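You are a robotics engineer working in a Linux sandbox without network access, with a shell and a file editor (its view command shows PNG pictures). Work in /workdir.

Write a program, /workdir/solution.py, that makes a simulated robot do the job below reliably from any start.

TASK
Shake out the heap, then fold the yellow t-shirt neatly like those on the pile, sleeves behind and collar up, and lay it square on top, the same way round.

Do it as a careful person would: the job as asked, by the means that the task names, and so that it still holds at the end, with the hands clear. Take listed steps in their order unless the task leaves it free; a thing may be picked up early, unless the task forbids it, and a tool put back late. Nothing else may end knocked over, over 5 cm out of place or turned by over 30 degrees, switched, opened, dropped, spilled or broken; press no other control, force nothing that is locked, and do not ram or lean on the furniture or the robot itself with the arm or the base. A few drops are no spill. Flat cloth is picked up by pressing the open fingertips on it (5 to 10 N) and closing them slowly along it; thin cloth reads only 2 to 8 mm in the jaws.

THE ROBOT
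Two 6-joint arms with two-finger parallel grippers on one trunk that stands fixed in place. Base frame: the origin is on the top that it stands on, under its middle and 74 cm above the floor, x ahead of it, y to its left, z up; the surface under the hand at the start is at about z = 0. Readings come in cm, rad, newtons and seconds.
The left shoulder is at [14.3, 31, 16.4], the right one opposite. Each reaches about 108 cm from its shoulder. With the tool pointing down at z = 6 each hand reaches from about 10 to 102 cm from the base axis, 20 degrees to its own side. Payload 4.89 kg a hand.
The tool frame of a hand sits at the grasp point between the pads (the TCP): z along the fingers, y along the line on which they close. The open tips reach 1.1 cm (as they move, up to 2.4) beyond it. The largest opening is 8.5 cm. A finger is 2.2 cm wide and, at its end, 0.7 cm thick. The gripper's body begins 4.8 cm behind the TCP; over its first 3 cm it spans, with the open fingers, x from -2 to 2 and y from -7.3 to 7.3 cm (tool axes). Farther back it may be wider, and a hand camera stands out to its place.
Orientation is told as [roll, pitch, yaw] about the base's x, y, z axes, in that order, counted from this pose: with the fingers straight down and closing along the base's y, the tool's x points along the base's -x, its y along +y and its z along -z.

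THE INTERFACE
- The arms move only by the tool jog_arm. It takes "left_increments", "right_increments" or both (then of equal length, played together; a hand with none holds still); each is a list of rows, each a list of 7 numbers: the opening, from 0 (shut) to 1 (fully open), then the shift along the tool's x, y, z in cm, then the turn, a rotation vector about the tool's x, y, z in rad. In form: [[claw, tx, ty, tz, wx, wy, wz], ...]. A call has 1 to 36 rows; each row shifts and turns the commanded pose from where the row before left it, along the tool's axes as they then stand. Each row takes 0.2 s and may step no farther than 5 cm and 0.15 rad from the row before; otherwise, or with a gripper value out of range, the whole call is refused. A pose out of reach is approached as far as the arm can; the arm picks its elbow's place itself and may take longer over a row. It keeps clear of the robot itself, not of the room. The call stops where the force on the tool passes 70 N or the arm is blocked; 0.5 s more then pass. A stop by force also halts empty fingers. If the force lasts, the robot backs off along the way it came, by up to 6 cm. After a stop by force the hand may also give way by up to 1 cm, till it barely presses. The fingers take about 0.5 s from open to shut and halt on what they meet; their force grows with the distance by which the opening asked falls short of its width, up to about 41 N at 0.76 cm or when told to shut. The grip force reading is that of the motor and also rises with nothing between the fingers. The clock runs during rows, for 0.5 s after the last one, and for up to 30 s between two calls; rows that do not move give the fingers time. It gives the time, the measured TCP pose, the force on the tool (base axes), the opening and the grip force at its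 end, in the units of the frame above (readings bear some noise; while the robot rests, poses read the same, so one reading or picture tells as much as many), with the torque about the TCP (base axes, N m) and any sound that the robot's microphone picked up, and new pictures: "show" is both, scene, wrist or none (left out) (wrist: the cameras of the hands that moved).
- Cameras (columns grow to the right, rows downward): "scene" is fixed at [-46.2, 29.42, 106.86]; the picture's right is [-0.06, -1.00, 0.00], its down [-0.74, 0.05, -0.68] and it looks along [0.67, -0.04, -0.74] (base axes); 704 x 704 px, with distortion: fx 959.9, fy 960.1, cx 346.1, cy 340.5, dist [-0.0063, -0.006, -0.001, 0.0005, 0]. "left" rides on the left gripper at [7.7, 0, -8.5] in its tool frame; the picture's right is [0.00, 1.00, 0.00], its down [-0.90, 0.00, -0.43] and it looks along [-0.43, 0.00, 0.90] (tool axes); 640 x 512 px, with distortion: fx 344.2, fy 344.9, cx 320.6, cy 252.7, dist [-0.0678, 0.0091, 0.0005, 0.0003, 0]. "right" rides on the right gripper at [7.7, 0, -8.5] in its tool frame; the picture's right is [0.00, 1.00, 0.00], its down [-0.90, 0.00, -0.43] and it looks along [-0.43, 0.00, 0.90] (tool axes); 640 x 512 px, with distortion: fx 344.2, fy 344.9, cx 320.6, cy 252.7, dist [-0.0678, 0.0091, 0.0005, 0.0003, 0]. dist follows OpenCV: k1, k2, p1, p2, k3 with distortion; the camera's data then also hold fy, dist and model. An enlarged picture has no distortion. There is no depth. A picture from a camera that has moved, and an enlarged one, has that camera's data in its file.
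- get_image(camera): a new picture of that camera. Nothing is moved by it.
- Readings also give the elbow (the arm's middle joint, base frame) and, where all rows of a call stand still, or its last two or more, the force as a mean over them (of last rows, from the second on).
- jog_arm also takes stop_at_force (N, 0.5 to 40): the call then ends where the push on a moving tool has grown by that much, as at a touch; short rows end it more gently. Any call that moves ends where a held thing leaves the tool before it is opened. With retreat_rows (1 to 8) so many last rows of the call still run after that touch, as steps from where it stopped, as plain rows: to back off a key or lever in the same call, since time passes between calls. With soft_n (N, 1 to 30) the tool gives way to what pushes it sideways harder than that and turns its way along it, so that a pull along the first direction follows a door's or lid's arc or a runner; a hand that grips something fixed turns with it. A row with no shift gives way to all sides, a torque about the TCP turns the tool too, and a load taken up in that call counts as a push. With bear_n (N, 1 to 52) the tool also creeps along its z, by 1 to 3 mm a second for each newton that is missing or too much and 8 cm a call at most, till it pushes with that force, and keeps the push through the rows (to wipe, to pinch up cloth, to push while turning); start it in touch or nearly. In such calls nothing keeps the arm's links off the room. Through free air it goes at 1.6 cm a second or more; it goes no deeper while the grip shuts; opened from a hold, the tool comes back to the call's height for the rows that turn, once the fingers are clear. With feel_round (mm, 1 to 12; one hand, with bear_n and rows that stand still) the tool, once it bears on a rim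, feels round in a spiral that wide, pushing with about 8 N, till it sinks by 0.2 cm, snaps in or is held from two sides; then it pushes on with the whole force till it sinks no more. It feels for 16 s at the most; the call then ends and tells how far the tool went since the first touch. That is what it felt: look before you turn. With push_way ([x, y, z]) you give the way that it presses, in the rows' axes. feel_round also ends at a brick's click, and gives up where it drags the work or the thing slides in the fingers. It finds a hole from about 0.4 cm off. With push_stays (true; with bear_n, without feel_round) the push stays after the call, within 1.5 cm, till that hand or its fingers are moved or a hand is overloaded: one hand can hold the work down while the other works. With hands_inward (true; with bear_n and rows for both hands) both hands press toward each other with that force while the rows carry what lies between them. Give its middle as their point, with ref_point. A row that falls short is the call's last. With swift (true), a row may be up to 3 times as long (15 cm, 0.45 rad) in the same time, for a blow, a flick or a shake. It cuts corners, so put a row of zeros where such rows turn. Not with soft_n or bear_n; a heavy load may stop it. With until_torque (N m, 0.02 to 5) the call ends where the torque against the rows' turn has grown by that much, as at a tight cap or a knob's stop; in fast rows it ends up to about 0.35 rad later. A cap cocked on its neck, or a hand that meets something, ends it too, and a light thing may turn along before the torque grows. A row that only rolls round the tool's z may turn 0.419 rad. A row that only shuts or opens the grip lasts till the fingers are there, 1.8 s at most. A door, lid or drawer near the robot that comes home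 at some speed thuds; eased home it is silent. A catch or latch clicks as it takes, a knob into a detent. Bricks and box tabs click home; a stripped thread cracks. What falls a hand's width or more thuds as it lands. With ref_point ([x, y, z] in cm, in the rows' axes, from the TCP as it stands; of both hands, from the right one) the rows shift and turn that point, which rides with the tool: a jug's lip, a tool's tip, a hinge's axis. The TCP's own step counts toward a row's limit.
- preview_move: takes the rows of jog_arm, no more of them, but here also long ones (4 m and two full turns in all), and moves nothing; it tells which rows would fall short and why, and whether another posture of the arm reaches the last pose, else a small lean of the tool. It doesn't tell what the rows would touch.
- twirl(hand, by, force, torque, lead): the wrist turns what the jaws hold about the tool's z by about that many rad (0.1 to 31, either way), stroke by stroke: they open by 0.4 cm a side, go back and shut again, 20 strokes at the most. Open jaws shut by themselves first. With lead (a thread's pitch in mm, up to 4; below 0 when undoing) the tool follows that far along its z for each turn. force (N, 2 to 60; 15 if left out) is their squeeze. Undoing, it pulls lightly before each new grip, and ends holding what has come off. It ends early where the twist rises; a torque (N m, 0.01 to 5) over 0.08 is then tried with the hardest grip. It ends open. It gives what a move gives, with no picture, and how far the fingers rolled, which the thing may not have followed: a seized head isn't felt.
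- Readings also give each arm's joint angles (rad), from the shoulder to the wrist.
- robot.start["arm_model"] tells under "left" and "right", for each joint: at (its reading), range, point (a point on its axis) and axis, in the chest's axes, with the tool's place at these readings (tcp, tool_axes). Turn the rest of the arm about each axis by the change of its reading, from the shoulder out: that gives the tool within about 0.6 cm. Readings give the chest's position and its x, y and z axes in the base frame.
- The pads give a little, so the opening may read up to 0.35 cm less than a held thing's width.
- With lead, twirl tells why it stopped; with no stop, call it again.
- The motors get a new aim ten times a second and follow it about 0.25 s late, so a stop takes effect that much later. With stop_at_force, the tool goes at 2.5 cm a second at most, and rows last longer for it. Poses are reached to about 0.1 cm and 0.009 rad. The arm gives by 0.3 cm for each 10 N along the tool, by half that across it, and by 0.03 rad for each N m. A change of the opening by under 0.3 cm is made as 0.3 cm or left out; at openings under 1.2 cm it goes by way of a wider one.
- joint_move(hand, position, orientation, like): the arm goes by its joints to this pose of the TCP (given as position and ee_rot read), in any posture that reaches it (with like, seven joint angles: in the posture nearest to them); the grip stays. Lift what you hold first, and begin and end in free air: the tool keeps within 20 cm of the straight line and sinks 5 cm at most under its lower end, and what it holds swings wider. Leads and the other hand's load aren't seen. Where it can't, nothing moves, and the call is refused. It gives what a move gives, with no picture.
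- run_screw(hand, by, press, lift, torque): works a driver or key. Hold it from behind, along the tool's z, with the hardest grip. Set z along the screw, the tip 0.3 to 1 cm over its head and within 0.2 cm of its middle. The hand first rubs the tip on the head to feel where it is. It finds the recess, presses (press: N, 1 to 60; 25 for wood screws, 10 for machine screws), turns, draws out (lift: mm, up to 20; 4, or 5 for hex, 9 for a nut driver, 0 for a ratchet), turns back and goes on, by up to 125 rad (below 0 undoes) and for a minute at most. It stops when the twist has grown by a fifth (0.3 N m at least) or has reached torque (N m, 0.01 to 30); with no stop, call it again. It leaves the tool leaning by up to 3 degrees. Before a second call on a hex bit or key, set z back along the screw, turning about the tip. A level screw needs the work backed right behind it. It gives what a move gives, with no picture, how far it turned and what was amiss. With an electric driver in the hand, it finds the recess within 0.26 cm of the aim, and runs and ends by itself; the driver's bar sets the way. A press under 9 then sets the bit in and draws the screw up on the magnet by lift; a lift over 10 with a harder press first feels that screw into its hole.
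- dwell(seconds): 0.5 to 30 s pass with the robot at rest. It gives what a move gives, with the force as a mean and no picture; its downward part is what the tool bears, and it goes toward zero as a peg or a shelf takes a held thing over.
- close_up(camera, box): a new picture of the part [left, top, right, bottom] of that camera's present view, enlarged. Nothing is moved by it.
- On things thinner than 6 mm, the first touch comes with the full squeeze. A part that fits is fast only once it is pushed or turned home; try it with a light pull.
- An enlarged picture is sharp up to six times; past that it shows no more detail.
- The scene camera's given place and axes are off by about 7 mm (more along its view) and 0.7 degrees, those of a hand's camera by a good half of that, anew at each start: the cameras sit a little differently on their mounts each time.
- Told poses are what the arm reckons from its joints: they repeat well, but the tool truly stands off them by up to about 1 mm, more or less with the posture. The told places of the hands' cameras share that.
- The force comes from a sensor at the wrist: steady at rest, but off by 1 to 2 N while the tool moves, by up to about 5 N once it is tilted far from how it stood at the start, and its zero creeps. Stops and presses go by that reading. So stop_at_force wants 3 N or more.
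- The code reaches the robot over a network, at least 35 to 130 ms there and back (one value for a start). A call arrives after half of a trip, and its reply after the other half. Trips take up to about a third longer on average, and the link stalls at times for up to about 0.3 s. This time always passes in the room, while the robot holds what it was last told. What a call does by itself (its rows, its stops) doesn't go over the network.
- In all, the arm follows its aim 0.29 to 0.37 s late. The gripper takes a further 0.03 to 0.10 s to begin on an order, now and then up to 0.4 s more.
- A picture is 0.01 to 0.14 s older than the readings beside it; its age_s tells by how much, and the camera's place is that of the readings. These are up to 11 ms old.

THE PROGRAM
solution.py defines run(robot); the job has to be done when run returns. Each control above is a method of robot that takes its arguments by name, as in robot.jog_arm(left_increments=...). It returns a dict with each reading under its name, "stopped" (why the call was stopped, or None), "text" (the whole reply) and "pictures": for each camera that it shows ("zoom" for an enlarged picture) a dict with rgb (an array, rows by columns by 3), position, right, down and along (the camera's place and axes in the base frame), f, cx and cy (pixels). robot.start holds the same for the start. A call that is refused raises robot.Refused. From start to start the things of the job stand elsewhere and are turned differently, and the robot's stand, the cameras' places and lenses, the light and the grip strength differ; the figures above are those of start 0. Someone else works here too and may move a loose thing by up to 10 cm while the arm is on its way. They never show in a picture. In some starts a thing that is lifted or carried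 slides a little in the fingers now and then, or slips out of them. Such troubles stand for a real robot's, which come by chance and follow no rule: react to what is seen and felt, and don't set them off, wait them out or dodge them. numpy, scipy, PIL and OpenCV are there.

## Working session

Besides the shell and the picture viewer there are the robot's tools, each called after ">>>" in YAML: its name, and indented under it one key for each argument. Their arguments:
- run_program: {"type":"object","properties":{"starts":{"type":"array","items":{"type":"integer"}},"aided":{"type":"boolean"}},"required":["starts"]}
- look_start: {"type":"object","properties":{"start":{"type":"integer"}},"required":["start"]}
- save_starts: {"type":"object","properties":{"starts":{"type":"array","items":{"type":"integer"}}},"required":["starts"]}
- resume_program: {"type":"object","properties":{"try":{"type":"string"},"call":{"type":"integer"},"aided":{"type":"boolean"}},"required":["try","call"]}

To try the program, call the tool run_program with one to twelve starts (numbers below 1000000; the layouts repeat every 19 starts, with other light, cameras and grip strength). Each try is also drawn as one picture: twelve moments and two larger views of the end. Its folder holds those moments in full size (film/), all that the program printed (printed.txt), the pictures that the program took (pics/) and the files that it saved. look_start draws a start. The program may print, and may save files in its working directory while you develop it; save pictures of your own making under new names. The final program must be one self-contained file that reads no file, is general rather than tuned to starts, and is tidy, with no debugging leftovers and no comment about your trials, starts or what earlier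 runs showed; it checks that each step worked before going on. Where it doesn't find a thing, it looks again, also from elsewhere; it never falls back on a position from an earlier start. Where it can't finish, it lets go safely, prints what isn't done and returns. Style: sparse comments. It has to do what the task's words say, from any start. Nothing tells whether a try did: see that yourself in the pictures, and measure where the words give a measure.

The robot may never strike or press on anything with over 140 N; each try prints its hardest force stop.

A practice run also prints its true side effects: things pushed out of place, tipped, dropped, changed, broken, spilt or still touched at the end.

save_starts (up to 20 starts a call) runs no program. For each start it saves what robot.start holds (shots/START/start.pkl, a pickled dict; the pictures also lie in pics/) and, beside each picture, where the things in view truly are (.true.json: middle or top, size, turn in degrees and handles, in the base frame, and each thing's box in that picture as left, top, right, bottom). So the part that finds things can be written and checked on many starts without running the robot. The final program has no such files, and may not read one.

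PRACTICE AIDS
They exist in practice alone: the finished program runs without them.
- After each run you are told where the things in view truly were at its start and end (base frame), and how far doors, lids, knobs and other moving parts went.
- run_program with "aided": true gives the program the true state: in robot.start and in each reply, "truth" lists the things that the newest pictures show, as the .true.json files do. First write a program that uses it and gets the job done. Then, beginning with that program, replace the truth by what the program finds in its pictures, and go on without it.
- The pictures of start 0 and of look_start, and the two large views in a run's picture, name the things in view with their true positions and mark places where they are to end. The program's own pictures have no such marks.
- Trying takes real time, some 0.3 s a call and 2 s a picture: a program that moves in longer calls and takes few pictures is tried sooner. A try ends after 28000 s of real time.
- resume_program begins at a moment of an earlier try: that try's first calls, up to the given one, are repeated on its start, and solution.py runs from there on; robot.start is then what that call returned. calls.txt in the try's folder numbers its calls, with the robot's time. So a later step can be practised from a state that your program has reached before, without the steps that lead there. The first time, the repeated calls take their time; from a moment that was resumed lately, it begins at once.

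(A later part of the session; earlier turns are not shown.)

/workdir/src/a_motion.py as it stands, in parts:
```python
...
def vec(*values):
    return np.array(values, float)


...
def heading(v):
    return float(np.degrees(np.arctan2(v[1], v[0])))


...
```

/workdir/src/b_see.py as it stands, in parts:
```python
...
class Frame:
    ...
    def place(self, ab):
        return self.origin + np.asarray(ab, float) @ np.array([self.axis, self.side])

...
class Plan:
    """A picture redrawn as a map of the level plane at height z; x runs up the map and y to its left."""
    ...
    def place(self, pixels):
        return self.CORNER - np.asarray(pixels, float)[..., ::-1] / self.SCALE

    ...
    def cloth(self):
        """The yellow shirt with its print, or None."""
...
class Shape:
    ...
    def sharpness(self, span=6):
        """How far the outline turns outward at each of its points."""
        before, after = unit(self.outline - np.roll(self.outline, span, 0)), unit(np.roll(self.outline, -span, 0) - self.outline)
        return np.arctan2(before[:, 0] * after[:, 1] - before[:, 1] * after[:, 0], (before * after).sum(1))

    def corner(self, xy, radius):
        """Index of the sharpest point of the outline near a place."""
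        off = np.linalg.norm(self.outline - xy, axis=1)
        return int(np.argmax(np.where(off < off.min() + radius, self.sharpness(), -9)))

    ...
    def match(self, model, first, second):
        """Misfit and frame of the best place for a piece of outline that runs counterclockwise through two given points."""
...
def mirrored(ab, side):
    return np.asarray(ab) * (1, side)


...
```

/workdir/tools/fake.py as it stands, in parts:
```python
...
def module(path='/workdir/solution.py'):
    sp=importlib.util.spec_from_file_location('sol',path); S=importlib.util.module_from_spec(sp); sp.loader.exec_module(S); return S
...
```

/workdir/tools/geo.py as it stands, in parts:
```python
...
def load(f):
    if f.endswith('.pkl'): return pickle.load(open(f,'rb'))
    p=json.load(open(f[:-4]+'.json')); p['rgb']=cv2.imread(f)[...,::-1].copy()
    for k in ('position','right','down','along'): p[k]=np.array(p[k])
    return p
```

View /workdir/view/m1.png

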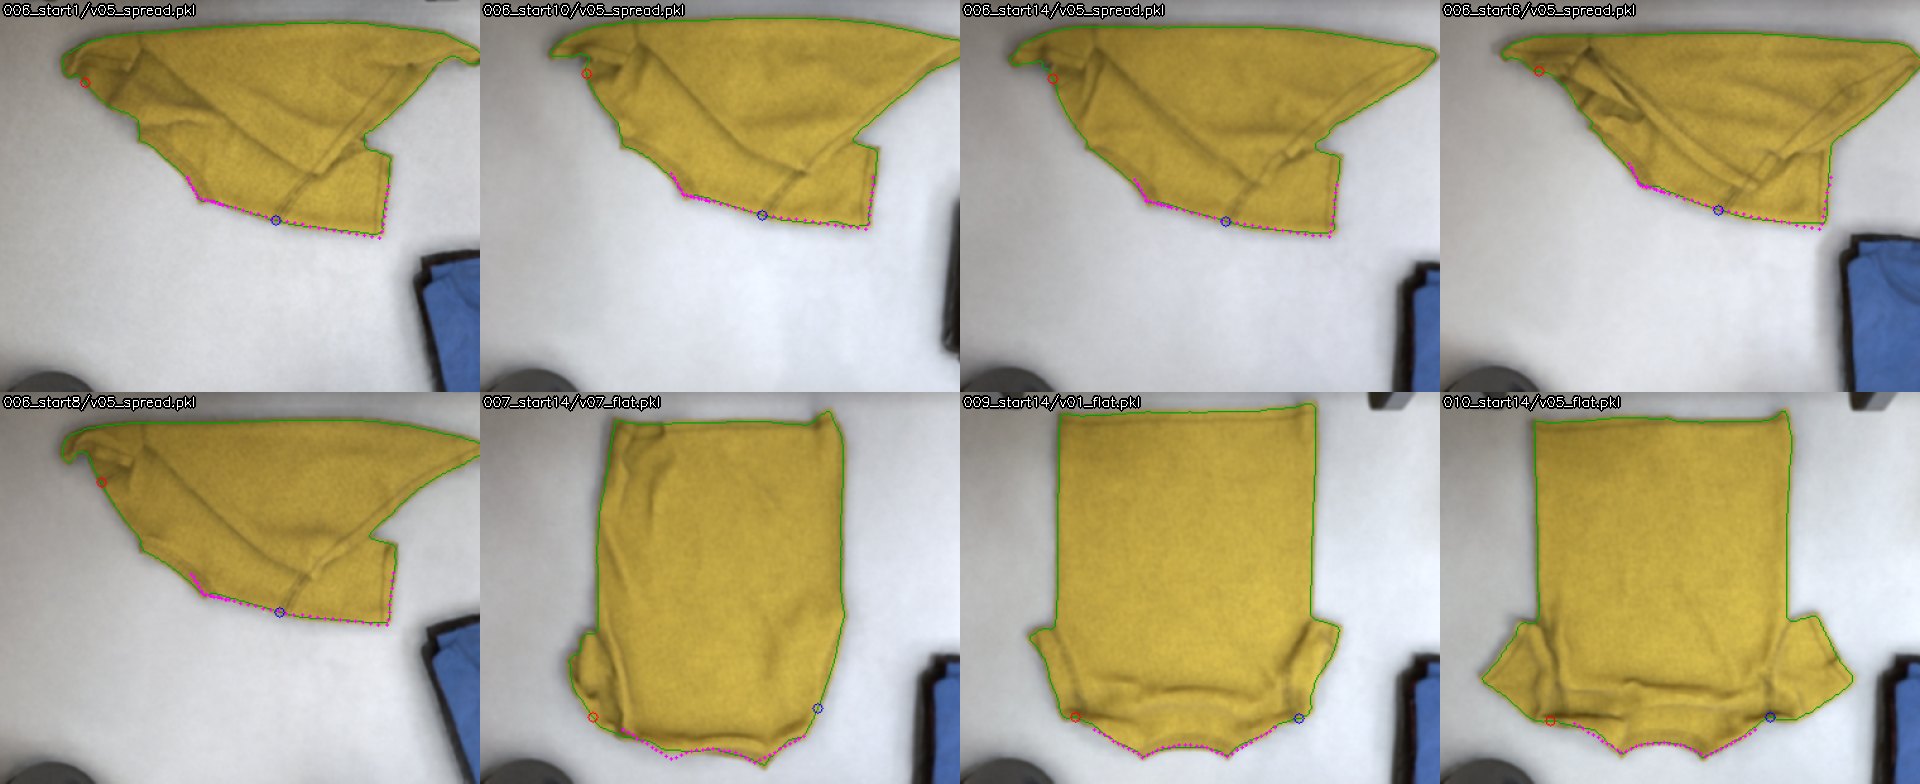

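```bash
cd /workdir; grep -h -i "stopped\|fell short" runs/*/printed.txt | cut -c1-330 | sort | uniq -c | sort -rn | head -12; cat > /tmp/t2.py <<'E'
import sys,glob,pickle,time; sys.path.insert(0,'/workdir/tools')
from fake import *
S=module()
fs=sorted(glob.glob('runs/006_*/v05*.pkl'))+sorted(glob.glob('runs/00[5789]_*/v*flat.pkl')+glob.glob('runs/010*/v*flat.pkl')+glob.glob('runs/01[17]*/v*side.pkl'))+sorted(glob.glob('runs/006_*/v0[34]*.pkl'))
for f in fs:
    p=pickle.load(open(f,'rb')); P=S.Plan(p,0.6,S.vec(64,66)); sh=P.cloth(); sp=sh.sharpness()
    N=[x['neck'] for x in (p.get('truth') or []) if 'neck' in x]; o=''
    for m,a,b in((S.COLLAR,S.NECK,S.mirrored(S.NECK,-1)),(S.ARM,S.CUFF,S.NECK),(S.mirrored(S.ARM,-1),S.mirrored(S.NECK,-1),S.mirrored(S.CUFF,-1))):
        sc,F=sh.match(m,a,b)
        if sc<0.5: o+=' | %.2f err %.0f sharp %.2f %.2f ax %.0f'%(sc,np.linalg.norm(F.place(S.NAPE)-N[0][:2]),sp[sh.corner(F.place(a),1.5)],sp[sh.corner(F.place(b),1.5)],S.heading(F.axis))
    if o: print(f[5:-4],o)
E
python /tmp/t2.py; python - <<'E'
import pickle
print(pickle.load(open('/workdir/shots/14/start.pkl','rb'))['arm_model']['right']['range'])
E
```

```text
      3 stopped: stopped in row 9 (left hand): the arm was blocked (forearm on something outside); the commanded pose is now the measured one
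      1 stopped: stopped in row 7 (right hand): the arm was blocked; the commanded pose is now the measured one
      1 stopped: stopped in row 6 (right hand): the held thing left the tool; the commanded pose is now the measured one
      1 stopped: stopped in row 3 (right hand): the force on the tool passed its limit at 97 N (the readings are from after the stop); the commanded pose is now the measured one
      1 stopped: stopped in row 3 (right hand): the force on the tool passed its limit at 70 N (the readings are from after the stop); the commanded pose is now the measured one
      1 stopped: stopped in row 3 (left hand): the force on the tool passed its limit at 72 N (the readings are from after the stop); the commanded pose is now the measured one
      1 stopped: stopped in row 3 (left hand): the force on the tool passed its limit at 70 N (the readings are from after the stop); the commanded pose is now the measured one
      1 stopped: stopped in row 3 (left hand): the arm was blocked; the commanded pose is now the measured one
      1 stopped: stopped in row 14 (left hand): the force on the tool passed its limit at 70 N (the readings are from after the stop); the commanded pose is now the measured one
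      1 stopped: stopped in row 14 (left hand): the arm was blocked (forearm on something outside); the commanded pose is now the measured one
      1 stopped: stopped in row 13 (left hand): the arm was blocked (forearm on something outside); the commanded pose is now the measured one
      1 stopped: stopped in row 1 (left hand): the arm was blocked (arm near the robot's body); the commanded pose is now the measured one
006_start1/v05_spread  | 0.21 err 1 sharp 1.09 1.31 ax -46
006_start10/v05_spread  | 0.41 err 1 sharp 0.94 1.02 ax -38 | 0.28 err 2 sharp 1.02 1.39 ax -44
006_start14/v05_spread  | 0.44 err 1 sharp 0.47 0.95 ax -39 | 0.27 err 2 sharp 0.95 1.38 ax -44
006_start6/v05_spread  | 0.34 err 2 sharp 0.79 1.27 ax -47
006_start8/v05_spread  | 0.36 err 2 sharp 0.90 1.28 ax -43
007_start14/v07_flat  | 0.47 err 2 sharp 0.51 1.29 ax -2
009_start14/v01_flat  | 0.27 err 1 sharp 0.98 1.18 ax 1
010_start14/v05_flat  | 0.23 err 1 sharp 1.26 1.15 ax -2
011_start14/v03_side  | 0.43 err 1 sharp 1.19 1.20 ax -3 | 0.35 err 43 sharp 1.35 1.51 ax -145 | 0.37 err 41 sharp 1.35 1.51 ax 149
017_start14/v01_side  | 0.36 err 12 sharp 0.37 1.08 ax -19
006_start1/v03_line  | 0.49 err 28 sharp 0.23 0.55 ax 11
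006_start10/v03_line  | 0.42 err 29 sharp 0.26 0.47 ax 17
006_start10/v04_line  | 0.49 err 15 sharp 1.48 0.62 ax -169
006_start13/v03_line  | 0.50 err 26 sharp 0.32 0.62 ax 10
006_start14/v03_line  | 0.42 err 20 sharp 0.29 0.35 ax 6
006_start14/v04_line  | 0.39 err 17 sharp 0.61 1.17 ax -165
006_start17/v03_line  | 0.48 err 17 sharp 1.42 0.07 ax -146
006_start17/v04_line  | 0.47 err 18 sharp 1.62 0.15 ax -146
006_start6/v03_line  | 0.47 err 18 sharp 0.22 1.44 ax 169
006_start6/v04_line  | 0.38 err 15 sharp 1.15 1.08 ax -164
006_start8/v04_line  | 0.41 err 15 sharp 1.63 0.66 ax -163
[[-2.96706, 2.96706], [-1.65806, 1.95477], [0.0, 0.0], [0.03491, 2.86234], [-1.15192, 4.76475], [-2.96706, 2.96706], [-3.05433, 3.05433]]
```

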